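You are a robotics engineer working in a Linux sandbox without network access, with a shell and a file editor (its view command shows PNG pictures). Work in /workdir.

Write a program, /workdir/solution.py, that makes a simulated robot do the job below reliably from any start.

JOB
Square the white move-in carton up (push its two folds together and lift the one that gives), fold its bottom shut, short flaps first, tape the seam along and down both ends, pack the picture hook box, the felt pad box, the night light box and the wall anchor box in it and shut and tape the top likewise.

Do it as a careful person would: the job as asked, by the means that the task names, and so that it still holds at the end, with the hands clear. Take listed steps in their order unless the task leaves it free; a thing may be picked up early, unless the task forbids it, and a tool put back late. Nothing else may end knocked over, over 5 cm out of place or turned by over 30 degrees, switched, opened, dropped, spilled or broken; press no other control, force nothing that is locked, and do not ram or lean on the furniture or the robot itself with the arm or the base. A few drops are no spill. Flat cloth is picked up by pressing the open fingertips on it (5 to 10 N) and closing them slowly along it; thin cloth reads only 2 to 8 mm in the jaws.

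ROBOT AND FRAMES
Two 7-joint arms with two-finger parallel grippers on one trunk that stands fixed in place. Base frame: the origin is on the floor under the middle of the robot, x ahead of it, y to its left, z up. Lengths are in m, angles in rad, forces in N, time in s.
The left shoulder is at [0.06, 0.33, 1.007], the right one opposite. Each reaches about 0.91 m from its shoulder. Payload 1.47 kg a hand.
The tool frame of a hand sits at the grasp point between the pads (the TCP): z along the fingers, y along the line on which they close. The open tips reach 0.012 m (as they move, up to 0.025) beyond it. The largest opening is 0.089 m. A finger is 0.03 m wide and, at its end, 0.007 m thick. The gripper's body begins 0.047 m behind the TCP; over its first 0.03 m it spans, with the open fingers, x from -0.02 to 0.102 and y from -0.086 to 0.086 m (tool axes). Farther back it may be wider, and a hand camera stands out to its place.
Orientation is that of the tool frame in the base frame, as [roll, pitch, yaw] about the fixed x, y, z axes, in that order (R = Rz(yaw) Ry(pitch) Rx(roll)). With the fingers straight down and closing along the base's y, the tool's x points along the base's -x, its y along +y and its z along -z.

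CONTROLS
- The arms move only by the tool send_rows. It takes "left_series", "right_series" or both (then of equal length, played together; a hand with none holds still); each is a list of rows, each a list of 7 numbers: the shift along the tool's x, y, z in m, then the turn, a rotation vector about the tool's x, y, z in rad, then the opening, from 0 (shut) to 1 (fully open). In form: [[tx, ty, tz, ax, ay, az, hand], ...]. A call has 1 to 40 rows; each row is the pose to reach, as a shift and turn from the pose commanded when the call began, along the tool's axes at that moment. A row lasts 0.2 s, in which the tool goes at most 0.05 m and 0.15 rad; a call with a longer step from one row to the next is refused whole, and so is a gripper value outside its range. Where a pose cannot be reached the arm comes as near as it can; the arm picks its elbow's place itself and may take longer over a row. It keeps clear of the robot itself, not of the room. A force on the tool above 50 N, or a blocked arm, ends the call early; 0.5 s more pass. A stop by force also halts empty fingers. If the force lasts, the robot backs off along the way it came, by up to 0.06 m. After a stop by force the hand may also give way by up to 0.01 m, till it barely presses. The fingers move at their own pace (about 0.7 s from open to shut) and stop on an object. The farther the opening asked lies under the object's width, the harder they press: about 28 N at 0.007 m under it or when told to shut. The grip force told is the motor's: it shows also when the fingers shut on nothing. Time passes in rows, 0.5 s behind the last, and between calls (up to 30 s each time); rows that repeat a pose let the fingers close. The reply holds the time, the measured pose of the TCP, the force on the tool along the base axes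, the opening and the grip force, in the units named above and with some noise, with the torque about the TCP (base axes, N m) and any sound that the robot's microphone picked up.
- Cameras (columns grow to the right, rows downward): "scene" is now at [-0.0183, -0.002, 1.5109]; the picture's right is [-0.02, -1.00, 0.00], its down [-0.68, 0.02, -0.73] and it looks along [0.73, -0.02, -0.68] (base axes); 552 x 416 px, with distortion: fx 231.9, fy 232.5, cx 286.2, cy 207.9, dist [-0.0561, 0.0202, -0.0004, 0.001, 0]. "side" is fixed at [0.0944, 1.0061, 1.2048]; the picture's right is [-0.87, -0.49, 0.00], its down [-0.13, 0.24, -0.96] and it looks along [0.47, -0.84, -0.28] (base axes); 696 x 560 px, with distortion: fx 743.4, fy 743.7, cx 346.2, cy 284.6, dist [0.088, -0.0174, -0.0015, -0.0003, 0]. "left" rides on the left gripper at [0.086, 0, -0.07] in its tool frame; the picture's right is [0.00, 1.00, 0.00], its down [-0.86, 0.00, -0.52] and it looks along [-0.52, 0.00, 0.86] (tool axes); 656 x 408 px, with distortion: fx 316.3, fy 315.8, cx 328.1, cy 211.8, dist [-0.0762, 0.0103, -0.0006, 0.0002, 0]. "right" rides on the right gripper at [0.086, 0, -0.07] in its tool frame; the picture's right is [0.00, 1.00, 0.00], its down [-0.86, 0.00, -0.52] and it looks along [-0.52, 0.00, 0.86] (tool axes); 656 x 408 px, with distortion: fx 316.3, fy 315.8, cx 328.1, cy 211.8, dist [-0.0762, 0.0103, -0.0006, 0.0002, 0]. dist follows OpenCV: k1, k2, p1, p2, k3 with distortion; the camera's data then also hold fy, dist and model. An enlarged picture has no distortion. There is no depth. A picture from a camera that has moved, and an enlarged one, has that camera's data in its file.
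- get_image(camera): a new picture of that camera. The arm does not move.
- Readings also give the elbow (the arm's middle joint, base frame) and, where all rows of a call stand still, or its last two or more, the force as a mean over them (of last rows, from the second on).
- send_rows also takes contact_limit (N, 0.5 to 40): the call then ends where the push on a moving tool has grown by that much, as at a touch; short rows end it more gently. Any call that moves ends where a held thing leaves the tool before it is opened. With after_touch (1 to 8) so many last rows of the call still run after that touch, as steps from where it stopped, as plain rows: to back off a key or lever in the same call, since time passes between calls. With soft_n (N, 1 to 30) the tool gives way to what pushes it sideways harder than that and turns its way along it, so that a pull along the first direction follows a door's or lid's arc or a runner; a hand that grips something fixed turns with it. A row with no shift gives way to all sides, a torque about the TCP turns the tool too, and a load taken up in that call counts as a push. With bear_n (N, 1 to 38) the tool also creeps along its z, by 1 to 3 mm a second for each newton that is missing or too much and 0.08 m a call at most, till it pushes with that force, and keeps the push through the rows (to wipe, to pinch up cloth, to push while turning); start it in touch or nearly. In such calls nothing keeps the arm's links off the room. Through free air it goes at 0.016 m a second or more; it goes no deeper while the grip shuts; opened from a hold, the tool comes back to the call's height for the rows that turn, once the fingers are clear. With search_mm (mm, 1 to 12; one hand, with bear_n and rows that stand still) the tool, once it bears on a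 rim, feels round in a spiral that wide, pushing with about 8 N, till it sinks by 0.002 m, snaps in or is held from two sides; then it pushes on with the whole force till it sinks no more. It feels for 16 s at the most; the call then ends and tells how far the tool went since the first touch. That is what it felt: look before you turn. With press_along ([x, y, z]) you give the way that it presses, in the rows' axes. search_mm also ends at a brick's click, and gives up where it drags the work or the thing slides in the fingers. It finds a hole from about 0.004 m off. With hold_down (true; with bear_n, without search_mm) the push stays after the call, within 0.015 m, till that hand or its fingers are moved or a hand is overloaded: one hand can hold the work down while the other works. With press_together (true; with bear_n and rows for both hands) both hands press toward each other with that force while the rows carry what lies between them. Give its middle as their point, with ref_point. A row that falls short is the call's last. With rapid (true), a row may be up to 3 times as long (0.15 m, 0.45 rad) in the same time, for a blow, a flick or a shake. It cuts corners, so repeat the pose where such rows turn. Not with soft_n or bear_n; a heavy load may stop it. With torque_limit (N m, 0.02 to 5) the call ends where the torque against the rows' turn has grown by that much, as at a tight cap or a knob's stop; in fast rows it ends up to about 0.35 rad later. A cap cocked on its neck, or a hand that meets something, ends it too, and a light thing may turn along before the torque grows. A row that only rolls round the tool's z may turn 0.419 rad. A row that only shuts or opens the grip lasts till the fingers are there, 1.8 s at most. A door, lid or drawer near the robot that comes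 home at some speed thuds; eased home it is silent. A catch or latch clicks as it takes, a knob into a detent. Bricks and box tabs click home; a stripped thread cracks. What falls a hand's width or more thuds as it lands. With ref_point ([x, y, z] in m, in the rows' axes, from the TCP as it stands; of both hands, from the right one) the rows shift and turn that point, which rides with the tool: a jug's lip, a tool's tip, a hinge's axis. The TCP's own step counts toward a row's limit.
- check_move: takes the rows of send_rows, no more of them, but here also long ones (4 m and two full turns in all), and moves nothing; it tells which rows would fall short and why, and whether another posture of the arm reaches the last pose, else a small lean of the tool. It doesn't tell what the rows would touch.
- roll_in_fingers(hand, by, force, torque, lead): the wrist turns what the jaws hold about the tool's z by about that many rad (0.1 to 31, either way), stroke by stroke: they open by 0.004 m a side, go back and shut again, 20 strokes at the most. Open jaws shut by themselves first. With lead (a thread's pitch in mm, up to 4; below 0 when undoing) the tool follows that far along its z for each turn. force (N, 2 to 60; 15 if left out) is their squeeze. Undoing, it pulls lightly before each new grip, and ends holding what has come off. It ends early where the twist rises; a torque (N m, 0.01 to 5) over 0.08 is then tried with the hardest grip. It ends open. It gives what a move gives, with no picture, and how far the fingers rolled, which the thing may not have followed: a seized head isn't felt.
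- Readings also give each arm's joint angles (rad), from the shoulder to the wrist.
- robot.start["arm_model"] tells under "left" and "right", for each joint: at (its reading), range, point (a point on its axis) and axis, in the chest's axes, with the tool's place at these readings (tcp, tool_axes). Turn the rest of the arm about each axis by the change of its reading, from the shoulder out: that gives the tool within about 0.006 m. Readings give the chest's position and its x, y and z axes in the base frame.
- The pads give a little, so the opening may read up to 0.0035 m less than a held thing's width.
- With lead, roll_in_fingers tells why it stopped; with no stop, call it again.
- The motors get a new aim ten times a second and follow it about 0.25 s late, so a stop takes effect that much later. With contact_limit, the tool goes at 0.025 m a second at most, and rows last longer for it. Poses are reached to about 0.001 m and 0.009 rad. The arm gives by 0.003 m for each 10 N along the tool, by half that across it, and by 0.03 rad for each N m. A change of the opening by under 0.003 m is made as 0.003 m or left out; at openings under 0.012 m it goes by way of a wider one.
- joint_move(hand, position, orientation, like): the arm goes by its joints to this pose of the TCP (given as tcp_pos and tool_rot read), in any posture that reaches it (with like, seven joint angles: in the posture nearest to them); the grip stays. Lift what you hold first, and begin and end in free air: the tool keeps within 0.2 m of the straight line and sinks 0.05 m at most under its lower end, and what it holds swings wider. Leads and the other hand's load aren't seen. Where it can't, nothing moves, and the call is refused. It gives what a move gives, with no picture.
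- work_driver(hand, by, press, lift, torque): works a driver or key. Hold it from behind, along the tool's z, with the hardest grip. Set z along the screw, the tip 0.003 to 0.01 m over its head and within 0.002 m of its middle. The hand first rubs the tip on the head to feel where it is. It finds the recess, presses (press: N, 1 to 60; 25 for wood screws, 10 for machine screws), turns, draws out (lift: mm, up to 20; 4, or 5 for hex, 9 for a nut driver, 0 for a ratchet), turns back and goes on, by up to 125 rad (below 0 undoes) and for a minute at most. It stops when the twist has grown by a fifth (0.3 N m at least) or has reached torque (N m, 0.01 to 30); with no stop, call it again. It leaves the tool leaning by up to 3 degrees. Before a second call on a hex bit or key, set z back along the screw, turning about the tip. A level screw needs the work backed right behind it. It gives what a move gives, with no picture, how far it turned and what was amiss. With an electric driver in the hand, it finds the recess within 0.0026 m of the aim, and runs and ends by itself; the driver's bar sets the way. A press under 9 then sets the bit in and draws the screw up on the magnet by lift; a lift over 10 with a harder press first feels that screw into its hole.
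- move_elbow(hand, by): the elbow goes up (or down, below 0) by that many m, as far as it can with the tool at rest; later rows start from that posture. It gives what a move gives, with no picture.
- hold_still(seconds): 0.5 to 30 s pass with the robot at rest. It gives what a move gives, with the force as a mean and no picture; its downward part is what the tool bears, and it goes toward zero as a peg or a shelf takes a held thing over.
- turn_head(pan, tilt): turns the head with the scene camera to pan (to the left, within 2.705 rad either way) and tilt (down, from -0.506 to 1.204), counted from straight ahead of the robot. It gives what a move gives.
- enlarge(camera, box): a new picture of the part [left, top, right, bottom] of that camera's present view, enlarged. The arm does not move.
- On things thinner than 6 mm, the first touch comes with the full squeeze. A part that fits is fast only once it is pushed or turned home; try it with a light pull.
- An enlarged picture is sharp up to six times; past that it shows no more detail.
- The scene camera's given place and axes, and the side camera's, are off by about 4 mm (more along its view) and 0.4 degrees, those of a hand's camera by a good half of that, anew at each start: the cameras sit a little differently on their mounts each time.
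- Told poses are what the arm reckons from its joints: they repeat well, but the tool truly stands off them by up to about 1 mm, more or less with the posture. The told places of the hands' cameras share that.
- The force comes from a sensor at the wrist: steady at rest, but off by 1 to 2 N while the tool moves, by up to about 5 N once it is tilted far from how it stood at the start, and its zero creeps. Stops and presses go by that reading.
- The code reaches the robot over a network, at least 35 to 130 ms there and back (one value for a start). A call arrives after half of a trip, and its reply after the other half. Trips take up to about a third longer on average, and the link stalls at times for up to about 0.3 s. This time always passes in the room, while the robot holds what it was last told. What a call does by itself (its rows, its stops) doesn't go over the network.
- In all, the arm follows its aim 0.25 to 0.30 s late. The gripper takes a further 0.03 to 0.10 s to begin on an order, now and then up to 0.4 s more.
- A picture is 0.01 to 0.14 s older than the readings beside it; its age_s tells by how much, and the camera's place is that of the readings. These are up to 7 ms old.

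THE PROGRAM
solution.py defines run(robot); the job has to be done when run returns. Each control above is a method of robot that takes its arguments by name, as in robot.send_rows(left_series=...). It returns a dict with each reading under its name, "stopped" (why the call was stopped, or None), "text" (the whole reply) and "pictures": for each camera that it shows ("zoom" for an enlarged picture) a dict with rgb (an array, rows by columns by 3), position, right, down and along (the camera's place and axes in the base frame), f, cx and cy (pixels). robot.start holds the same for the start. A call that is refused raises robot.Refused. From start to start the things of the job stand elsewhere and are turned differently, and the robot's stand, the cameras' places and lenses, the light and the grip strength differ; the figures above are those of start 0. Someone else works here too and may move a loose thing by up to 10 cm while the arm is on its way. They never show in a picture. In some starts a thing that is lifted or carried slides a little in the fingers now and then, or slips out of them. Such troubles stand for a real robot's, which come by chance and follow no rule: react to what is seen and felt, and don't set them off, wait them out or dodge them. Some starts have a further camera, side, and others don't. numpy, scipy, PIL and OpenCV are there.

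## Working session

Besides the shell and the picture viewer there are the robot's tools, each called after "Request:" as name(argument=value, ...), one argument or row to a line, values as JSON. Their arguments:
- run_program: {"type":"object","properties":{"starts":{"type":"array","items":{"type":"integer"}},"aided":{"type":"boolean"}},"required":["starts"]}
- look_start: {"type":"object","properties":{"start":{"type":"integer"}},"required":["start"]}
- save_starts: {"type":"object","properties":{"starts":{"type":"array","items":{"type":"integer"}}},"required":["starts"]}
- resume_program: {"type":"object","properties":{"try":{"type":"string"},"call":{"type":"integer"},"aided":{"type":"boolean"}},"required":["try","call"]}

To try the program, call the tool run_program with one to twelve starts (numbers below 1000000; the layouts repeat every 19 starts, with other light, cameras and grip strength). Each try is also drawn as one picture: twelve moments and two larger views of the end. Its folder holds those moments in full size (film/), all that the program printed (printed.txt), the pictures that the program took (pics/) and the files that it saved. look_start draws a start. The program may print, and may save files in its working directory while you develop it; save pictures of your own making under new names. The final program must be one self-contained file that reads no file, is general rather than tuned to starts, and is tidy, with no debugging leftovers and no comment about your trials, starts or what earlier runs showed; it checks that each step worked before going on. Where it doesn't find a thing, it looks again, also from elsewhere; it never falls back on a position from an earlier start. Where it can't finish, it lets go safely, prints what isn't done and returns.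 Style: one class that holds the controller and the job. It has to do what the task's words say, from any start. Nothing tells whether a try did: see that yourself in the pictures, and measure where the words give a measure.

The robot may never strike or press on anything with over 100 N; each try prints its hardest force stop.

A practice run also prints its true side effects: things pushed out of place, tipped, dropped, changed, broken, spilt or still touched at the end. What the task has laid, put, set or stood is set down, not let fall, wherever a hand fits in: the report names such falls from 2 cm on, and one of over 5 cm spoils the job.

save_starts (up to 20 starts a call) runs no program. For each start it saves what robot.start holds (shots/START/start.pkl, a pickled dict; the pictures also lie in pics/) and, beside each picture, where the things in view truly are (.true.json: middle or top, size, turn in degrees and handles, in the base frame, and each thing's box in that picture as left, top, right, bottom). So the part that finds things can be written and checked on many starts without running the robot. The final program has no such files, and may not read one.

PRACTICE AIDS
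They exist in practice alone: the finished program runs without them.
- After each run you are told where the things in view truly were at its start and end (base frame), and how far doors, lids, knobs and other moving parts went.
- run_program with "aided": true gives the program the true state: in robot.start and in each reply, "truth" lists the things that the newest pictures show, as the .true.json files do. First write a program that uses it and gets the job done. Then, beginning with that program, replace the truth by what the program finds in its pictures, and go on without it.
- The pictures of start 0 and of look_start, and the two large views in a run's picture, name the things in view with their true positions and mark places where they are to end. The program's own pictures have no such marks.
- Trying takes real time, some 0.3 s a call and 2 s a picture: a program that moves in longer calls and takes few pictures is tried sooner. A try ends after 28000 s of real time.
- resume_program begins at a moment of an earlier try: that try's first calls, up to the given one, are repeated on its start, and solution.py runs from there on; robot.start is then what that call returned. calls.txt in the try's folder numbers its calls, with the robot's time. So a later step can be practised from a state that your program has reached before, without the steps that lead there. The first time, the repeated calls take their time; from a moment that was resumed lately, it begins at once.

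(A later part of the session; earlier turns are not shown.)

```bash
cd /workdir; cat > summ.py <<'EOF'
import json,pickle,glob,os
for s in range(19):
    st=pickle.load(open(f'shots/{s}/start.pkl','rb'))
    if s==0:
        for k,v in st.items():
            if k!='pictures': print(k, v)
        print({k:list(v.keys()) for k,v in st['pictures'].items()})
    th={}
    for f in glob.glob(f'shots/{s}/pics/*.true.json'):
        for t in json.load(open(f))['things']:
            th[t['name']]=t
    print('---',s,list(st['pictures']), st['chest position'] if 'chest position' in st else '')
    for n,t in th.items():
        if 'flap' in n and 'front bottom' not in n and 'left bottom' not in n: continue
        print('  ',n,{k:v for k,v in t.items() if k in('centre','size','yaw','foot_top_z','top','pivot','now','handles')})
EOF
python3 summ.py | head -230
```

```text
stopped None
text clock: 0.0
left_tcp_pos: [0.4318, 0.1676, 1.049]
left_tool_rot: [3.142, 0.0, -3.142]
left_ft_force: [0.0, 0.0, 0.0]
left_wrist_torque: [0.0, 0.0, 0.0]
left_width: 0.0888
left_finger_force: 0.1
left_joint angles: [0.695, -0.258, -0.248, 2.066, -0.065, 1.326, -2.672]
left_elbow: [0.0489, 0.356, 1.3031]
right_tcp_pos: [0.4647, -0.2462, 1.0155]
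right_tool_rot: [3.14, 0.0, -3.14]
right_ft_force: [0.0, 0.0, 0.0]
right_wrist_torque: [0.0, 0.0, 0.0]
right_width: 0.0888
right_finger_force: 0.1
right_joint angles: [1.56, -0.6, -1.094, 2.098, -0.536, 1.377, -2.482]
right_elbow: [0.1049, -0.476, 1.2622]
chest position: [0.0002, -0.0001, 1.0069]
chest axes: [[1.0, -0.0002, 0.0], [0.0002, 1.0, 0.0], [0.0, 0.0, 1.0]]
head pan, tilt: [-0.024, 0.752]
clock 0.0
left_tcp_pos [0.4318, 0.1676, 1.049]
left_tool_rot [3.142, 0.0, -3.142]
left_ft_force [0.0, 0.0, 0.0]
left_wrist_torque [0.0, 0.0, 0.0]
left_width 0.0888
left_finger_force 0.1
left_joint angles [0.695, -0.258, -0.248, 2.066, -0.065, 1.326, -2.672]
left_elbow [0.0489, 0.356, 1.3031]
right_tcp_pos [0.4647, -0.2462, 1.0155]
right_tool_rot [3.14, 0.0, -3.14]
right_ft_force [0.0, 0.0, 0.0]
right_wrist_torque [0.0, 0.0, 0.0]
right_width 0.0888
right_finger_force 0.1
right_joint angles [1.56, -0.6, -1.094, 2.098, -0.536, 1.377, -2.482]
right_elbow [0.1049, -0.476, 1.2622]
chest position [0.0002, -0.0001, 1.0069]
chest axes [[1.0, -0.0002, 0.0], [0.0002, 1.0, 0.0], [0.0, 0.0, 1.0]]
head pan, tilt [-0.024, 0.752]
arm_model {'left': {'at': [0.69412, -0.25883, -0.24801, 2.06647, -0.0651, 1.32628, -2.67227], 'range': [[-3.05433, 3.05433], [-2.02458, 2.05949], [-3.05433, 3.05433], [-0.05236, 3.15905], [-3.05433, 3.05433], [-1.65806, 3.10669], [-3.05433, 3.05433]], 'point': [[0.06, 0.33, 0.0], [0.06, 0.33, 0.0], [0.0024, 0.378, 0.2832], [0.0484, 0.3564, 0.2963], [0.3637, 0.202, 0.2886], [0.3637, 0.202, 0.2886], [0.4315, 0.1676, 0.1916]], 'axis': [[0.0, 0.0, -1.0], [0.6397, 0.7686, 0.0], [0.1967, -0.1637, -0.9667], [0.4377, 0.8969, -0.0628], [-0.8653, 0.4392, 0.2416], [0.4527, 0.8917, 0.0003], [-0.0005, -0.0001, 1.0]], 'slides': [False, False, False, False, False, False, False], 'tcp':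 [0.4316, 0.1676, 0.0418], 'tool_axes': [[-1.0, 0.0005, -0.0005], [0.0005, 1.0, 0.0001], [0.0005, 0.0001, -1.0]]}, 'right': {'at': [1.56067, -0.60092, -1.09467, 2.09823, -0.53634, 1.37672, -2.48133], 'range': [[-3.05433, 3.05433], [-2.02458, 2.05949], [-3.05433, 3.05433], [-0.05236, 3.15905], [-3.05433, 3.05433], [-1.65806, 3.10669], [-3.05433, 3.05433]], 'point': [[0.06, -0.33, 0.0], [0.06, -0.33, 0.0], [0.0583, -0.4957, 0.2417], [0.1052, -0.4763, 0.2553], [0.4048, -0.2931, 0.2552], [0.4048, -0.2931, 0.2552], [0.4648, -0.2462, 0.1583]], 'axis': [[0.0, 0.0, 1.0], [-0.9999, 0.0102, 0.0], [-0.0058, -0.5654, 0.8248], [-0.4509, 0.7377, 0.5026], [0.7742, 0.6034, -0.1911], [-0.6145, 0.7889, 0.0012], [0.0007, 0.0021, -1.0]], 'slides': [False, False, False, False, False, False, False], 'tcp': [0.4649, -0.2459, 0.0085], 'tool_axes': [[-1.0, -0.0015, -0.0007], [-0.0015, 1.0, 0.0021], [0.0007, 0.0021, -1.0]]}}
{'scene': ['position', 'right', 'down', 'along', 'f', 'cx', 'cy', 'fy', 'dist', 'model', 'age_s', 'rgb'], 'right': ['position', 'right', 'down', 'along', 'f', 'cx', 'cy', 'fy', 'dist', 'model', 'age_s', 'rgb'], 'left': ['position', 'right', 'down', 'along', 'f', 'cx', 'cy', 'fy', 'dist', 'model', 'age_s', 'rgb'], 'side': ['position', 'right', 'down', 'along', 'f', 'cx', 'cy', 'fy', 'dist', 'model', 'age_s', 'rgb']}
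--- 0 ['scene', 'right', 'left', 'side'] [0.0002, -0.0001, 1.0069]
   white move-in carton {'centre': [0.69, -0.23, 0.742], 'size': [0.22, 0.101, 0.004], 'yaw': -90.0, 'foot_top_z': [0.74, 0.743]}
   picture hook box {'centre': [0.805, 0.281, 0.766], 'size': [0.082, 0.052, 0.034], 'yaw': -172.0, 'foot_top_z': [0.749, 0.783]}
   white move-in carton inside {'top': [0.645, -0.23, 0.818], 'size': [0.208, 0.138], 'yaw': -90.0}
   felt pad box {'centre': [0.69, 0.264, 0.763], 'size': [0.084, 0.048, 0.028], 'yaw': -172.0, 'foot_top_z': [0.749, 0.777]}
   night light box {'centre': [0.82, 0.182, 0.768], 'size': [0.078, 0.056, 0.038], 'yaw': -172.0, 'foot_top_z': [0.749, 0.787]}
   wall anchor box {'centre': [0.705, 0.165, 0.765], 'size': [0.08, 0.05, 0.033], 'yaw': -172.0, 'foot_top_z': [0.749, 0.782]}
   white move-in carton left bottom flap {'centre': [0.605, -0.195, 0.748], 'handles': [[0.575, -0.219, 0.749]], 'pivot': [0.643, -0.195, 0.748], 'now': 0.0}
   white move-in carton front bottom flap {'centre': [0.601, -0.23, 0.742], 'handles': [[0.571, -0.194, 0.742]], 'pivot': [0.639, -0.23, 0.742], 'now': 0.0}
   white move-in carton left wall {'centre': [0.69, -0.195, 0.748], 'pivot': [0.69, -0.27, 0.749], 'now': 2.0}
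   white move-in carton back wall {'centre': [0.69, -0.38, 0.751], 'pivot': [0.69, -0.49, 0.749], 'now': 178.0}
   spares board {'centre': [0.755, 0.223, 0.744], 'size': [0.23, 0.2, 0.009], 'yaw': -172.0, 'foot_top_z': [0.74, 0.749]}
--- 1 ['scene', 'right', 'left', 'side'] [0.0002, -0.0, 1.007]
   picture hook box {'centre': [0.652, 0.213, 0.766], 'size': [0.082, 0.052, 0.034], 'yaw': -79.0, 'foot_top_z': [0.749, 0.783]}
   white move-in carton inside {'top': [0.545, -0.23, 0.818], 'size': [0.208, 0.138], 'yaw': -90.0}
   felt pad box {'centre': [0.674, 0.099, 0.763], 'size': [0.084, 0.048, 0.028], 'yaw': -79.0, 'foot_top_z': [0.749, 0.777]}
   night light box {'centre': [0.75, 0.233, 0.768], 'size': [0.078, 0.056, 0.038], 'yaw': -79.0, 'foot_top_z': [0.749, 0.787]}
   wall anchor box {'centre': [0.772, 0.119, 0.765], 'size': [0.08, 0.05, 0.033], 'yaw': -79.0, 'foot_top_z': [0.749, 0.782]}
   white move-in carton left bottom flap {'centre': [0.505, -0.195, 0.748], 'handles': [[0.475, -0.219, 0.749]], 'pivot': [0.543, -0.195, 0.748], 'now': 0.0}
   white move-in carton front bottom flap {'centre': [0.501, -0.23, 0.742], 'handles': [[0.471, -0.194, 0.742]], 'pivot': [0.539, -0.23, 0.742], 'now': 0.0}
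   white move-in carton left wall {'centre': [0.59, -0.195, 0.748], 'pivot': [0.59, -0.27, 0.749], 'now': 2.0}
   white move-in carton back wall {'centre': [0.59, -0.38, 0.751], 'pivot': [0.59, -0.49, 0.749], 'now': 178.0}
   white move-in carton right wall {'centre': [0.59, -0.415, 0.744], 'pivot': [0.59, -0.34, 0.743], 'now': 2.0}
--- 2 ['scene', 'right', 'left', 'side'] [0.0, 0.0, 1.0071]
   white move-in carton {'centre': [0.688, -0.151, 0.742], 'size': [0.22, 0.101, 0.004], 'yaw': -96.0, 'foot_top_z': [0.74, 0.743]}
   picture hook box {'centre': [0.672, 0.096, 0.766], 'size': [0.082, 0.052, 0.034], 'yaw': 56.0, 'foot_top_z': [0.749, 0.783]}
   white move-in carton inside {'top': [0.644, -0.146, 0.818], 'size': [0.208, 0.138], 'yaw': -96.0}
   felt pad box {'centre': [0.738, 0.192, 0.763], 'size': [0.084, 0.048, 0.028], 'yaw': 56.0, 'foot_top_z': [0.749, 0.777]}
   night light box {'centre': [0.59, 0.153, 0.768], 'size': [0.078, 0.056, 0.038], 'yaw': 56.0, 'foot_top_z': [0.749, 0.787]}
   wall anchor box {'centre': [0.655, 0.248, 0.765], 'size': [0.08, 0.05, 0.033], 'yaw': 56.0, 'foot_top_z': [0.749, 0.782]}
   white move-in carton front bottom flap {'centre': [0.6, -0.141, 0.742], 'handles': [[0.574, -0.102, 0.742]], 'pivot': [0.638, -0.145, 0.742], 'now': 0.0}
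   white move-in carton left bottom flap {'centre': [0.608, -0.106, 0.748], 'handles': [[0.575, -0.127, 0.749]], 'pivot': [0.646, -0.111, 0.748], 'now': 0.0}
   white move-in carton back wall {'centre': [0.671, -0.3, 0.751], 'pivot': [0.659, -0.409, 0.749], 'now': 178.0}
   spares board {'centre': [0.664, 0.172, 0.744], 'size': [0.23, 0.2, 0.009], 'yaw': 56.0, 'foot_top_z': [0.74, 0.749]}
   white move-in carton left wall {'centre': [0.692, -0.116, 0.748], 'pivot': [0.684, -0.19, 0.749], 'now': 2.0}
--- 3 ['scene', 'right', 'left', 'side'] [-0.0, -0.0001, 1.007]
   white move-in carton {'centre': [0.597, -0.313, 0.742], 'size': [0.22, 0.101, 0.004], 'yaw': -79.0, 'foot_top_z': [0.74, 0.743]}
   picture hook box {'centre': [0.651, 0.128, 0.766], 'size': [0.082, 0.052, 0.034], 'yaw': -91.0, 'foot_top_z': [0.749, 0.783]}
   white move-in carton inside {'top': [0.553, -0.321, 0.818], 'size': [0.208, 0.138], 'yaw': -79.0}
   felt pad box {'centre': [0.649, 0.012, 0.763], 'size': [0.084, 0.048, 0.028], 'yaw': -91.0, 'foot_top_z': [0.749, 0.777]}
   night light box {'centre': [0.751, 0.126, 0.768], 'size': [0.078, 0.056, 0.038], 'yaw': -91.0, 'foot_top_z': [0.749, 0.787]}
   wall anchor box {'centre': [0.749, 0.01, 0.765], 'size': [0.08, 0.05, 0.033], 'yaw': -91.0, 'foot_top_z': [0.749, 0.782]}
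   white move-in carton front bottom flap {'centre': [0.509, -0.33, 0.742], 'handles': [[0.473, -0.3, 0.742]], 'pivot': [0.547, -0.323, 0.742], 'now': 0.0}
   white move-in carton left bottom flap {'centre': [0.507, -0.295, 0.748], 'handles': [[0.482, -0.324, 0.749]], 'pivot': [0.544, -0.287, 0.748], 'now': 0.0}
   white move-in carton back wall {'centre': [0.625, -0.46, 0.751], 'pivot': [0.646, -0.568, 0.749], 'now': 178.0}
   white move-in carton left wall {'centre': [0.59, -0.279, 0.748], 'pivot': [0.604, -0.352, 0.749], 'now': 2.0}
   white move-in carton right wall {'centre': [0.632, -0.495, 0.744], 'pivot': [0.617, -0.421, 0.743], 'now': 2.0}
--- 4 ['scene', 'right', 'left', 'side'] [-0.0, -0.0001, 1.007]
   white move-in carton {'centre': [0.628, -0.256, 0.742], 'size': [0.22, 0.101, 0.004], 'yaw': -120.0, 'foot_top_z': [0.74, 0.743]}
   picture hook box {'centre': [0.729, 0.182, 0.766], 'size': [0.082, 0.052, 0.034], 'yaw': 109.0, 'foot_top_z': [0.749, 0.783]}
   white move-in carton inside {'top': [0.59, -0.234, 0.818], 'size': [0.208, 0.138], 'yaw': -120.0}
   felt pad box {'centre': [0.691, 0.292, 0.763], 'size': [0.084, 0.048, 0.028], 'yaw': 109.0, 'foot_top_z': [0.749, 0.777]}
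   night light box {'centre': [0.635, 0.149, 0.768], 'size': [0.078, 0.056, 0.038], 'yaw': 109.0, 'foot_top_z': [0.749, 0.787]}
   wall anchor box {'centre': [0.596, 0.258, 0.765], 'size': [0.08, 0.05, 0.033], 'yaw': 109.0, 'foot_top_z': [0.749, 0.782]}
   white move-in carton front bottom flap {'centre': [0.552, -0.212, 0.742], 'handles': [[0.544, -0.166, 0.742]], 'pivot': [0.585, -0.231, 0.742], 'now': 0.0}
   white move-in carton left bottom flap {'centre': [0.573, -0.183, 0.748], 'handles': [[0.535, -0.189, 0.749]], 'pivot': [0.606, -0.203, 0.748], 'now': 0.0}
   white move-in carton back wall {'centre': [0.553, -0.386, 0.751], 'pivot': [0.498, -0.481, 0.749], 'now': 178.0}
   white move-in carton left wall {'centre': [0.646, -0.226, 0.748], 'pivot': [0.608, -0.291, 0.749], 'now': 2.0}
--- 5 ['scene', 'right', 'left', 'side'] [0.0001, -0.0, 1.007]
   picture hook box {'centre': [0.794, 0.209, 0.766], 'size': [0.082, 0.052, 0.034], 'yaw': -127.0, 'foot_top_z': [0.749, 0.783]}
   white move-in carton inside {'top': [0.591, -0.152, 0.818], 'size': [0.208, 0.138], 'yaw': -87.0}
   felt pad box {'centre': [0.724, 0.117, 0.763], 'size': [0.084, 0.048, 0.028], 'yaw': -127.0, 'foot_top_z': [0.749, 0.777]}
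   night light box {'centre': [0.874, 0.149, 0.768], 'size': [0.078, 0.056, 0.038], 'yaw': -127.0, 'foot_top_z': [0.749, 0.787]}
   wall anchor box {'centre': [0.804, 0.056, 0.765], 'size': [0.08, 0.05, 0.033], 'yaw': -127.0, 'foot_top_z': [0.749, 0.782]}
   white move-in carton front bottom flap {'centre': [0.547, -0.154, 0.742], 'handles': [[0.515, -0.12, 0.742]], 'pivot': [0.585, -0.152, 0.742], 'now': 0.0}
   white move-in carton left bottom flap {'centre': [0.549, -0.119, 0.748], 'handles': [[0.52, -0.144, 0.749]], 'pivot': [0.587, -0.117, 0.748], 'now': 0.0}
   white move-in carton back wall {'centre': [0.643, -0.3, 0.751], 'pivot': [0.648, -0.409, 0.749], 'now': 178.0}
   white move-in carton right wall {'centre': [0.644, -0.335, 0.744], 'pivot': [0.641, -0.26, 0.743], 'now': 2.0}
   white move-in carton left wall {'centre': [0.634, -0.115, 0.748], 'pivot': [0.637, -0.19, 0.749], 'now': 2.0}
--- 6 ['scene', 'right', 'left', 'side'] [0.0002, -0.0001, 1.0069]
   white move-in carton {'centre': [0.666, -0.107, 0.742], 'size': [0.22, 0.101, 0.004], 'yaw': -107.0, 'foot_top_z': [0.74, 0.743]}
   picture hook box {'centre': [0.506, 0.244, 0.766], 'size': [0.082, 0.052, 0.034], 'yaw': -17.0, 'foot_top_z': [0.749, 0.783]}
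   white move-in carton inside {'top': [0.624, -0.094, 0.818], 'size': [0.208, 0.138], 'yaw': -107.0}
   felt pad box {'centre': [0.617, 0.21, 0.763], 'size': [0.084, 0.048, 0.028], 'yaw': -17.0, 'foot_top_z': [0.749, 0.777]}
   night light box {'centre': [0.536, 0.34, 0.768], 'size': [0.078, 0.056, 0.038], 'yaw': -17.0, 'foot_top_z': [0.749, 0.787]}
   wall anchor box {'centre': [0.647, 0.305, 0.765], 'size': [0.08, 0.05, 0.033], 'yaw': -17.0, 'foot_top_z': [0.749, 0.782]}
   white move-in carton front bottom flap {'centre': [0.581, -0.081, 0.742], 'handles': [[0.563, -0.038, 0.742]], 'pivot': [0.618, -0.092, 0.742], 'now': 0.0}
   white move-in carton left bottom flap {'centre': [0.595, -0.048, 0.748], 'handles': [[0.56, -0.062, 0.749]], 'pivot': [0.632, -0.059, 0.748], 'now': 0.0}
   white move-in carton back wall {'centre': [0.622, -0.25, 0.751], 'pivot': [0.59, -0.355, 0.749], 'now': 178.0}
   white move-in carton left wall {'centre': [0.677, -0.073, 0.748], 'pivot': [0.655, -0.145, 0.749], 'now': 2.0}
   spares board {'centre': [0.577, 0.275, 0.744], 'size': [0.23, 0.2, 0.009], 'yaw': -17.0, 'foot_top_z': [0.74, 0.749]}
--- 7 ['scene', 'right', 'left', 'side'] [0.0001, -0.0, 1.0069]
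   white move-in carton {'centre': [0.632, -0.18, 0.742], 'size': [0.22, 0.101, 0.004], 'yaw': -96.0, 'foot_top_z': [0.74, 0.743]}
   picture hook box {'centre': [0.693, 0.198, 0.766], 'size': [0.082, 0.052, 0.034], 'yaw': 173.0, 'foot_top_z': [0.749, 0.783]}
   white move-in carton inside {'top': [0.588, -0.175, 0.818], 'size': [0.208, 0.138], 'yaw': -96.0}
   felt pad box {'centre': [0.577, 0.211, 0.763], 'size': [0.084, 0.048, 0.028], 'yaw': 173.0, 'foot_top_z': [0.749, 0.777]}
   night light box {'centre': [0.681, 0.099, 0.768], 'size': [0.078, 0.056, 0.038], 'yaw': 173.0, 'foot_top_z': [0.749, 0.787]}
   wall anchor box {'centre': [0.566, 0.112, 0.765], 'size': [0.08, 0.05, 0.033], 'yaw': 173.0, 'foot_top_z': [0.749, 0.782]}
   white move-in carton front bottom flap {'centre': [0.544, -0.171, 0.742], 'handles': [[0.518, -0.132, 0.742]], 'pivot': [0.582, -0.175, 0.742], 'now': 0.0}
   white move-in carton left bottom flap {'centre': [0.551, -0.136, 0.748], 'handles': [[0.519, -0.157, 0.749]], 'pivot': [0.589, -0.14, 0.748], 'now': 0.0}
   white move-in carton back wall {'centre': [0.618, -0.329, 0.751], 'pivot': [0.607, -0.438, 0.749], 'now': 178.0}
   white move-in carton left wall {'centre': [0.636, -0.145, 0.748], 'pivot': [0.628, -0.219, 0.749], 'now': 2.0}
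   white move-in carton right wall {'centre': [0.614, -0.364, 0.744], 'pivot': [0.621, -0.289, 0.743], 'now': 2.0}
   spares board {'centre': [0.629, 0.155, 0.744], 'size': [0.23, 0.2, 0.009], 'yaw': 173.0, 'foot_top_z': [0.74, 0.749]}
--- 8 ['scene', 'right', 'left', 'side'] [-0.0001, -0.0001, 1.0072]
   white move-in carton {'centre': [0.69, -0.18, 0.742], 'size': [0.22, 0.101, 0.004], 'yaw': -90.0, 'foot_top_z': [0.74, 0.743]}
   picture hook box {'centre': [0.639, 0.158, 0.766], 'size': [0.082, 0.052, 0.034], 'yaw': 39.0, 'foot_top_z': [0.749, 0.783]}
   white move-in carton inside {'top': [0.645, -0.18, 0.818], 'size': [0.208, 0.138], 'yaw': -90.0}
   felt pad box {'centre': [0.73, 0.231, 0.763], 'size': [0.084, 0.048, 0.028], 'yaw': 39.0, 'foot_top_z': [0.749, 0.777]}
   night light box {'centre': [0.576, 0.235, 0.768], 'size': [0.078, 0.056, 0.038], 'yaw': 39.0, 'foot_top_z': [0.749, 0.787]}
   wall anchor box {'centre': [0.667, 0.308, 0.765], 'size': [0.08, 0.05, 0.033], 'yaw': 39.0, 'foot_top_z': [0.749, 0.782]}
   white move-in carton front bottom flap {'centre': [0.601, -0.18, 0.742], 'handles': [[0.571, -0.144, 0.742]], 'pivot': [0.639, -0.18, 0.742], 'now': 0.0}
   white move-in carton left bottom flap {'centre': [0.605, -0.145, 0.748], 'handles': [[0.575, -0.169, 0.749]], 'pivot': [0.643, -0.145, 0.748], 'now': 0.0}
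   spares board {'centre': [0.653, 0.233, 0.744], 'size': [0.23, 0.2, 0.009], 'yaw': 39.0, 'foot_top_z': [0.74, 0.749]}
   white move-in carton left wall {'centre': [0.69, -0.145, 0.748], 'pivot': [0.69, -0.22, 0.749], 'now': 2.0}
   white move-in carton back wall {'centre': [0.69, -0.33, 0.751], 'pivot': [0.69, -0.44, 0.749], 'now': 178.0}
   white move-in carton right wall {'centre': [0.69, -0.365, 0.744], 'pivot': [0.69, -0.29, 0.743], 'now': 2.0}
--- 9 ['scene', 'right', 'left', 'side'] [-0.0, 0.0001, 1.0071]
   white move-in carton {'centre': [0.645, -0.234, 0.742], 'size': [0.22, 0.101, 0.004], 'yaw': -100.0, 'foot_top_z': [0.74, 0.743]}
   picture hook box {'centre': [0.69, 0.113, 0.766], 'size': [0.082, 0.052, 0.034], 'yaw': -175.0, 'foot_top_z': [0.749, 0.783]}
   white move-in carton inside {'top': [0.601, -0.226, 0.818], 'size': [0.208, 0.138], 'yaw': -100.0}
   felt pad box {'centre': [0.575, 0.103, 0.763], 'size': [0.084, 0.048, 0.028], 'yaw': -175.0, 'foot_top_z': [0.749, 0.777]}
   night light box {'centre': [0.699, 0.013, 0.768], 'size': [0.078, 0.056, 0.038], 'yaw': -175.0, 'foot_top_z': [0.749, 0.787]}
   wall anchor box {'centre': [0.583, 0.003, 0.765], 'size': [0.08, 0.05, 0.033], 'yaw': -175.0, 'foot_top_z': [0.749, 0.782]}
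   spares board {'centre': [0.637, 0.058, 0.744], 'size': [0.23, 0.2, 0.009], 'yaw': -175.0, 'foot_top_z': [0.74, 0.749]}
   white move-in carton front bottom flap {'centre': [0.557, -0.219, 0.742], 'handles': [[0.534, -0.178, 0.742]], 'pivot': [0.595, -0.225, 0.742], 'now': 0.0}
   white move-in carton left bottom flap {'centre': [0.567, -0.185, 0.748], 'handles': [[0.534, -0.203, 0.749]], 'pivot': [0.605, -0.191, 0.748], 'now': 0.0}
   white move-in carton back wall {'centre': [0.62, -0.381, 0.751], 'pivot': [0.601, -0.49, 0.749], 'now': 178.0}
   white move-in carton left wall {'centre': [0.651, -0.199, 0.748], 'pivot': [0.638, -0.273, 0.749], 'now': 2.0}
   red tape gun {'centre': [0.586, -0.562, 0.769], 'size': [0.307, 0.125, 0.058], 'yaw': 7.0, 'foot_top_z': [0.74, 0.798], 'handles': [[0.496, -0.591, 0.769]]}
--- 10 ['scene', 'right', 'left', 'side'] [0.0001, -0.0, 1.0069]
   white move-in carton {'centre': [0.655, -0.277, 0.742], 'size': [0.22, 0.101, 0.004], 'yaw': -106.0, 'foot_top_z': [0.74, 0.743]}
   picture hook box {'centre': [0.63, 0.131, 0.766], 'size': [0.082, 0.052, 0.034], 'yaw': 78.0, 'foot_top_z': [0.749, 0.783]}
   white move-in carton inside {'top': [0.612, -0.265, 0.818], 'size': [0.208, 0.138], 'yaw': -106.0}
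   felt pad box {'centre': [0.655, 0.245, 0.763], 'size': [0.084, 0.048, 0.028], 'yaw': 78.0, 'foot_top_z': [0.749, 0.777]}
   night light box {'centre': [0.533, 0.152, 0.768], 'size': [0.078, 0.056, 0.038], 'yaw': 78.0, 'foot_top_z': [0.749, 0.787]}
   wall anchor box {'centre': [0.557, 0.266, 0.765], 'size': [0.08, 0.05, 0.033], 'yaw': 78.0, 'foot_top_z': [0.749, 0.782]}
   spares board {'centre': [0.594, 0.198, 0.744], 'size': [0.23, 0.2, 0.009], 'yaw': 78.0, 'foot_top_z': [0.74, 0.749]}
   white move-in carton front bottom flap {'centre': [0.569, -0.252, 0.742], 'handles': [[0.551, -0.21, 0.742]], 'pivot': [0.606, -0.263, 0.742], 'now': 0.0}
   white move-in carton left bottom flap {'centre': [0.583, -0.22, 0.748], 'handles': [[0.548, -0.234, 0.749]], 'pivot': [0.619, -0.23, 0.748], 'now': 0.0}
   white move-in carton back wall {'centre': [0.613, -0.421, 0.751], 'pivot': [0.583, -0.527, 0.749], 'now': 178.0}
   white move-in carton right wall {'centre': [0.603, -0.455, 0.744], 'pivot': [0.624, -0.383, 0.743], 'now': 2.0}
   white move-in carton left wall {'centre': [0.664, -0.243, 0.748], 'pivot': [0.644, -0.315, 0.749], 'now': 2.0}
--- 11 ['scene', 'right', 'left', 'side'] [-0.0001, -0.0001, 1.007]
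   white move-in carton {'centre': [0.59, -0.28, 0.742], 'size': [0.22, 0.101, 0.004], 'yaw': -90.0, 'foot_top_z': [0.74, 0.743]}
   picture hook box {'centre': [0.538, 0.032, 0.766], 'size': [0.082, 0.052, 0.034], 'yaw': -79.0, 'foot_top_z': [0.749, 0.783]}
   white move-in carton inside {'top': [0.545, -0.28, 0.818], 'size': [0.208, 0.138], 'yaw': -90.0}
   felt pad box {'centre': [0.559, -0.082, 0.763], 'size': [0.084, 0.048, 0.028], 'yaw': -79.0, 'foot_top_z': [0.749, 0.777]}
   night light box {'centre': [0.636, 0.05, 0.768], 'size': [0.078, 0.056, 0.038], 'yaw': -79.0, 'foot_top_z': [0.749, 0.787]}
   wall anchor box {'centre': [0.657, -0.064, 0.765], 'size': [0.08, 0.05, 0.033], 'yaw': -79.0, 'foot_top_z': [0.749, 0.782]}
   white move-in carton front bottom flap {'centre': [0.501, -0.28, 0.742], 'handles': [[0.471, -0.244, 0.742]], 'pivot': [0.539, -0.28, 0.742], 'now': 0.0}
   white move-in carton left bottom flap {'centre': [0.505, -0.245, 0.748], 'handles': [[0.475, -0.269, 0.749]], 'pivot': [0.543, -0.245, 0.748], 'now': 0.0}
   white move-in carton left wall {'centre': [0.59, -0.245, 0.748], 'pivot': [0.59, -0.32, 0.749], 'now': 2.0}
   spares board {'centre': [0.598, -0.016, 0.744], 'size': [0.23, 0.2, 0.009], 'yaw': -79.0, 'foot_top_z': [0.74, 0.749]}
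   white move-in carton back wall {'centre': [0.59, -0.43, 0.751], 'pivot': [0.59, -0.54, 0.749], 'now': 178.0}
--- 12 ['scene', 'right', 'left', 'side'] [0.0001, -0.0001, 1.007]
   white move-in carton {'centre': [0.59, -0.28, 0.742], 'size': [0.22, 0.101, 0.004], 'yaw': -90.0, 'foot_top_z': [0.74, 0.743]}
   picture hook box {'centre': [0.62, 0.228, 0.766], 'size': [0.082, 0.052, 0.034], 'yaw': -90.0, 'foot_top_z': [0.749, 0.783]}
   white move-in carton inside {'top': [0.545, -0.28, 0.818], 'size': [0.208, 0.138], 'yaw': -90.0}
   felt pad box {'centre': [0.62, 0.112, 0.763], 'size': [0.084, 0.048, 0.028], 'yaw': -90.0, 'foot_top_z': [0.749, 0.777]}
   night light box {'centre': [0.72, 0.228, 0.768], 'size': [0.078, 0.056, 0.038], 'yaw': -90.0, 'foot_top_z': [0.749, 0.787]}
   wall anchor box {'centre': [0.72, 0.112, 0.765], 'size': [0.08, 0.05, 0.033], 'yaw': -90.0, 'foot_top_z': [0.749, 0.782]}
   white move-in carton front bottom flap {'centre': [0.501, -0.28, 0.742], 'handles': [[0.471, -0.244, 0.742]], 'pivot': [0.539, -0.28, 0.742], 'now': 0.0}
   white move-in carton left bottom flap {'centre': [0.505, -0.245, 0.748], 'handles': [[0.475, -0.269, 0.749]], 'pivot': [0.543, -0.245, 0.748], 'now': 0.0}
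   white move-in carton back wall {'centre': [0.59, -0.43, 0.751], 'pivot': [0.59, -0.54, 0.749], 'now': 178.0}
   white move-in carton left wall {'centre': [0.59, -0.245, 0.748], 'pivot': [0.59, -0.32, 0.749], 'now': 2.0}
   red tape gun {'centre': [0.62, -0.625, 0.769], 'size': [0.307, 0.125, 0.058], 'yaw': 0.0, 'foot_top_z': [0.74, 0.798], 'handles': [[0.526, -0.642, 0.769]]}
--- 13 ['scene', 'right', 'left', 'side'] [0.0001, 0.0, 1.007]
   white move-in carton {'centre': [0.6, -0.183, 0.742], 'size': [0.22, 0.101, 0.004], 'yaw': -91.0, 'foot_top_z': [0.74, 0.743]}
   picture hook box {'centre': [0.696, 0.106, 0.766], 'size': [0.082, 0.052, 0.034], 'yaw': 179.0, 'foot_top_z': [0.749, 0.783]}
   white move-in carton inside {'top': [0.556, -0.183, 0.818], 'size': [0.208, 0.138], 'yaw': -91.0}
   felt pad box {'centre': [0.58, 0.109, 0.763], 'size': [0.084, 0.048, 0.028], 'yaw': 179.0, 'foot_top_z': [0.749, 0.777]}
   night light box {'centre': [0.694, 0.006, 0.768], 'size': [0.078, 0.056, 0.038], 'yaw': 179.0, 'foot_top_z': [0.749, 0.787]}
   wall anchor box {'centre': [0.578, 0.009, 0.765], 'size': [0.08, 0.05, 0.033], 'yaw': 179.0, 'foot_top_z': [0.749, 0.782]}
   white move-in carton left bottom flap {'centre': [0.516, -0.147, 0.748], 'handles': [[0.486, -0.17, 0.749]], 'pivot': [0.554, -0.147, 0.748], 'now': 0.0}
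   white move-in carton front bottom flap {'centre': [0.512, -0.182, 0.742], 'handles': [[0.482, -0.146, 0.742]], 'pivot': [0.55, -0.182, 0.742], 'now': 0.0}
   white move-in carton left wall {'centre': [0.601, -0.148, 0.748], 'pivot': [0.6, -0.223, 0.749], 'now': 2.0}
   white move-in carton back wall {'centre': [0.598, -0.333, 0.751], 'pivot': [0.597, -0.443, 0.749], 'now': 178.0}
   spares board {'centre': [0.637, 0.058, 0.744], 'size': [0.23, 0.2, 0.009], 'yaw': 179.0, 'foot_top_z': [0.74, 0.749]}
--- 14 ['scene', 'right', 'left', 'side'] [-0.0001, -0.0001, 1.0071]
   white move-in carton {'centre': [0.596, -0.222, 0.742], 'size': [0.22, 0.101, 0.004], 'yaw': -68.0, 'foot_top_z': [0.74, 0.743]}
   picture hook box {'centre': [0.61, 0.174, 0.766], 'size': [0.082, 0.052, 0.034], 'yaw': -134.0, 'foot_top_z': [0.749, 0.783]}
   white move-in carton inside {'top': [0.555, -0.238, 0.818], 'size': [0.208, 0.138], 'yaw': -68.0}
   felt pad box {'centre': [0.53, 0.09, 0.763], 'size': [0.084, 0.048, 0.028], 'yaw': -134.0, 'foot_top_z': [0.749, 0.777]}
   night light box {'centre': [0.682, 0.105, 0.768], 'size': [0.078, 0.056, 0.038], 'yaw': -134.0, 'foot_top_z': [0.749, 0.787]}
   wall anchor box {'centre': [0.602, 0.021, 0.765], 'size': [0.08, 0.05, 0.033], 'yaw': -134.0, 'foot_top_z': [0.749, 0.782]}
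   white move-in carton left bottom flap {'centre': [0.504, -0.221, 0.748], 'handles': [[0.485, -0.254, 0.749]], 'pivot': [0.54, -0.207, 0.748], 'now': 0.0}
   white move-in carton front bottom flap {'centre': [0.514, -0.255, 0.742], 'handles': [[0.473, -0.233, 0.742]], 'pivot': [0.549, -0.241, 0.742], 'now': 0.0}
   white move-in carton left wall {'centre': [0.583, -0.189, 0.748], 'pivot': [0.611, -0.259, 0.749], 'now': 2.0}
   white move-in carton back wall {'centre': [0.652, -0.361, 0.751], 'pivot': [0.692, -0.463, 0.749], 'now': 178.0}
   spares board {'centre': [0.606, 0.097, 0.744], 'size': [0.23, 0.2, 0.009], 'yaw': -134.0, 'foot_top_z': [0.74, 0.749]}
--- 15 ['scene', 'right', 'left', 'side'] [-0.0, -0.0001, 1.007]
   white move-in carton {'centre': [0.709, -0.347, 0.742], 'size': [0.22, 0.101, 0.004], 'yaw': 90.0, 'foot_top_z': [0.74, 0.743]}
   picture hook box {'centre': [0.682, 0.032, 0.766], 'size': [0.082, 0.052, 0.034], 'yaw': 79.0, 'foot_top_z': [0.749, 0.783]}
   white move-in carton inside {'top': [0.754, -0.347, 0.818], 'size': [0.208, 0.138], 'yaw': 90.0}
   felt pad box {'centre': [0.704, 0.145, 0.763], 'size': [0.084, 0.048, 0.028], 'yaw': 79.0, 'foot_top_z': [0.749, 0.777]}
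   night light box {'centre': [0.584, 0.05, 0.768], 'size': [0.078, 0.056, 0.038], 'yaw': 79.0, 'foot_top_z': [0.749, 0.787]}
```

```bash
cd /workdir; python3 summ.py | tail -48; cat > mont.py <<'EOF'
import sys
from PIL import Image
def mont(files,out,cols,scale=1.0,crop=None):
    ims=[Image.open(f).convert('RGB') for f in files]
    if crop: ims=[i.crop(crop) for i in ims]
    ims=[i.resize((int(i.width*scale),int(i.height*scale)),Image.LANCZOS) for i in ims]
    w=max(i.width for i in ims);h=max(i.height for i in ims)
    rows=(len(ims)+cols-1)//cols
    M=Image.new('RGB',(w*cols,h*rows))
    for k,i in enumerate(ims): M.paste(i,((k%cols)*w,(k//cols)*h))
    M.save(out)
if __name__=='__main__':
    mont(sys.argv[4:],sys.argv[1],int(sys.argv[2]),float(sys.argv[3]))
EOF
mkdir -p v; python3 -c "
from mont import mont
mont([f'shots/{s}/pics/000_scene.png' for s in range(19)],'v/scenes.png',4,1.4,(140,110,490,300))
"; ls shots/*/pics/000_side.png | wc -l
```

```text
   white move-in carton left wall {'centre': [0.583, -0.189, 0.748], 'pivot': [0.611, -0.259, 0.749], 'now': 2.0}
   white move-in carton back wall {'centre': [0.652, -0.361, 0.751], 'pivot': [0.692, -0.463, 0.749], 'now': 178.0}
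   spares board {'centre': [0.606, 0.097, 0.744], 'size': [0.23, 0.2, 0.009], 'yaw': -134.0, 'foot_top_z': [0.74, 0.749]}
--- 15 ['scene', 'right', 'left', 'side'] [-0.0, -0.0001, 1.007]
   white move-in carton {'centre': [0.709, -0.347, 0.742], 'size': [0.22, 0.101, 0.004], 'yaw': 90.0, 'foot_top_z': [0.74, 0.743]}
   picture hook box {'centre': [0.682, 0.032, 0.766], 'size': [0.082, 0.052, 0.034], 'yaw': 79.0, 'foot_top_z': [0.749, 0.783]}
   white move-in carton inside {'top': [0.754, -0.347, 0.818], 'size': [0.208, 0.138], 'yaw': 90.0}
   felt pad box {'centre': [0.704, 0.145, 0.763], 'size': [0.084, 0.048, 0.028], 'yaw': 79.0, 'foot_top_z': [0.749, 0.777]}
   night light box {'centre': [0.584, 0.05, 0.768], 'size': [0.078, 0.056, 0.038], 'yaw': 79.0, 'foot_top_z': [0.749, 0.787]}
   wall anchor box {'centre': [0.606, 0.164, 0.765], 'size': [0.08, 0.05, 0.033], 'yaw': 79.0, 'foot_top_z': [0.749, 0.782]}
   spares board {'centre': [0.644, 0.098, 0.744], 'size': [0.23, 0.2, 0.009], 'yaw': 79.0, 'foot_top_z': [0.74, 0.749]}
   white move-in carton back wall {'centre': [0.709, -0.197, 0.751], 'pivot': [0.709, -0.087, 0.749], 'now': 178.0}
--- 16 ['scene', 'right', 'left', 'side'] [0.0, 0.0, 1.007]
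   white move-in carton {'centre': [0.625, -0.072, 0.742], 'size': [0.22, 0.101, 0.004], 'yaw': -79.0, 'foot_top_z': [0.74, 0.743]}
   picture hook box {'centre': [0.588, 0.306, 0.766], 'size': [0.082, 0.052, 0.034], 'yaw': -56.0, 'foot_top_z': [0.749, 0.783]}
   white move-in carton inside {'top': [0.581, -0.08, 0.818], 'size': [0.208, 0.138], 'yaw': -79.0}
   felt pad box {'centre': [0.653, 0.21, 0.763], 'size': [0.084, 0.048, 0.028], 'yaw': -56.0, 'foot_top_z': [0.749, 0.777]}
   night light box {'centre': [0.67, 0.362, 0.768], 'size': [0.078, 0.056, 0.038], 'yaw': -56.0, 'foot_top_z': [0.749, 0.787]}
   wall anchor box {'centre': [0.736, 0.267, 0.765], 'size': [0.08, 0.05, 0.033], 'yaw': -56.0, 'foot_top_z': [0.749, 0.782]}
   white move-in carton front bottom flap {'centre': [0.538, -0.089, 0.742], 'handles': [[0.502, -0.059, 0.742]], 'pivot': [0.576, -0.082, 0.742], 'now': 0.0}
   white move-in carton left bottom flap {'centre': [0.535, -0.054, 0.748], 'handles': [[0.511, -0.083, 0.749]], 'pivot': [0.573, -0.046, 0.748], 'now': 0.0}
   white move-in carton left wall {'centre': [0.619, -0.038, 0.748], 'pivot': [0.633, -0.111, 0.749], 'now': 2.0}
   white move-in carton back wall {'centre': [0.654, -0.219, 0.751], 'pivot': [0.674, -0.327, 0.749], 'now': 178.0}
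   white move-in carton right wall {'centre': [0.66, -0.254, 0.744], 'pivot': [0.646, -0.18, 0.743], 'now': 2.0}
--- 17 ['scene', 'right', 'left', 'side'] [-0.0002, 0.0001, 1.0067]
   white move-in carton {'centre': [0.552, -0.173, 0.742], 'size': [0.22, 0.101, 0.004], 'yaw': -69.0, 'foot_top_z': [0.74, 0.743]}
   picture hook box {'centre': [0.616, 0.187, 0.766], 'size': [0.082, 0.052, 0.034], 'yaw': 106.0, 'foot_top_z': [0.749, 0.783]}
   white move-in carton inside {'top': [0.511, -0.188, 0.818], 'size': [0.208, 0.138], 'yaw': -69.0}
   felt pad box {'centre': [0.584, 0.299, 0.763], 'size': [0.084, 0.048, 0.028], 'yaw': 106.0, 'foot_top_z': [0.749, 0.777]}
   night light box {'centre': [0.52, 0.16, 0.768], 'size': [0.078, 0.056, 0.038], 'yaw': 106.0, 'foot_top_z': [0.749, 0.787]}
   wall anchor box {'centre': [0.488, 0.271, 0.765], 'size': [0.08, 0.05, 0.033], 'yaw': 106.0, 'foot_top_z': [0.749, 0.782]}
   white move-in carton front bottom flap {'centre': [0.469, -0.204, 0.742], 'handles': [[0.429, -0.181, 0.742]], 'pivot': [0.505, -0.19, 0.742], 'now': 0.0}
   white move-in carton left bottom flap {'centre': [0.46, -0.17, 0.748], 'handles': [[0.441, -0.203, 0.749]], 'pivot': [0.496, -0.156, 0.748], 'now': 0.0}
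   white move-in carton left wall {'centre': [0.54, -0.14, 0.748], 'pivot': [0.566, -0.21, 0.749], 'now': 2.0}
   white move-in carton back wall {'centre': [0.605, -0.313, 0.751], 'pivot': [0.644, -0.416, 0.749], 'now': 178.0}
   spares board {'centre': [0.552, 0.229, 0.744], 'size': [0.23, 0.2, 0.009], 'yaw': 106.0, 'foot_top_z': [0.74, 0.749]}
--- 18 ['scene', 'right', 'left', 'side'] [0.0001, 0.0001, 1.0068]
   white move-in carton {'centre': [0.669, -0.174, 0.742], 'size': [0.22, 0.101, 0.004], 'yaw': -83.0, 'foot_top_z': [0.74, 0.743]}
   picture hook box {'centre': [0.608, 0.135, 0.766], 'size': [0.082, 0.052, 0.034], 'yaw': -51.0, 'foot_top_z': [0.749, 0.783]}
   white move-in carton inside {'top': [0.624, -0.18, 0.818], 'size': [0.208, 0.138], 'yaw': -83.0}
   felt pad box {'centre': [0.681, 0.045, 0.763], 'size': [0.084, 0.048, 0.028], 'yaw': -51.0, 'foot_top_z': [0.749, 0.777]}
   night light box {'centre': [0.686, 0.198, 0.768], 'size': [0.078, 0.056, 0.038], 'yaw': -51.0, 'foot_top_z': [0.749, 0.787]}
   wall anchor box {'centre': [0.759, 0.108, 0.765], 'size': [0.08, 0.05, 0.033], 'yaw': -51.0, 'foot_top_z': [0.749, 0.782]}
   white move-in carton back wall {'centre': [0.688, -0.323, 0.751], 'pivot': [0.702, -0.432, 0.749], 'now': 178.0}
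   white move-in carton front bottom flap {'centre': [0.58, -0.186, 0.742], 'handles': [[0.546, -0.154, 0.742]], 'pivot': [0.618, -0.181, 0.742], 'now': 0.0}
   white move-in carton right wall {'centre': [0.692, -0.358, 0.744], 'pivot': [0.682, -0.283, 0.743], 'now': 2.0}
   white move-in carton left bottom flap {'centre': [0.58, -0.15, 0.748], 'handles': [[0.553, -0.178, 0.749]], 'pivot': [0.618, -0.145, 0.748], 'now': 0.0}
   white move-in carton left wall {'centre': [0.664, -0.14, 0.748], 'pivot': [0.674, -0.214, 0.749], 'now': 2.0}
19
```

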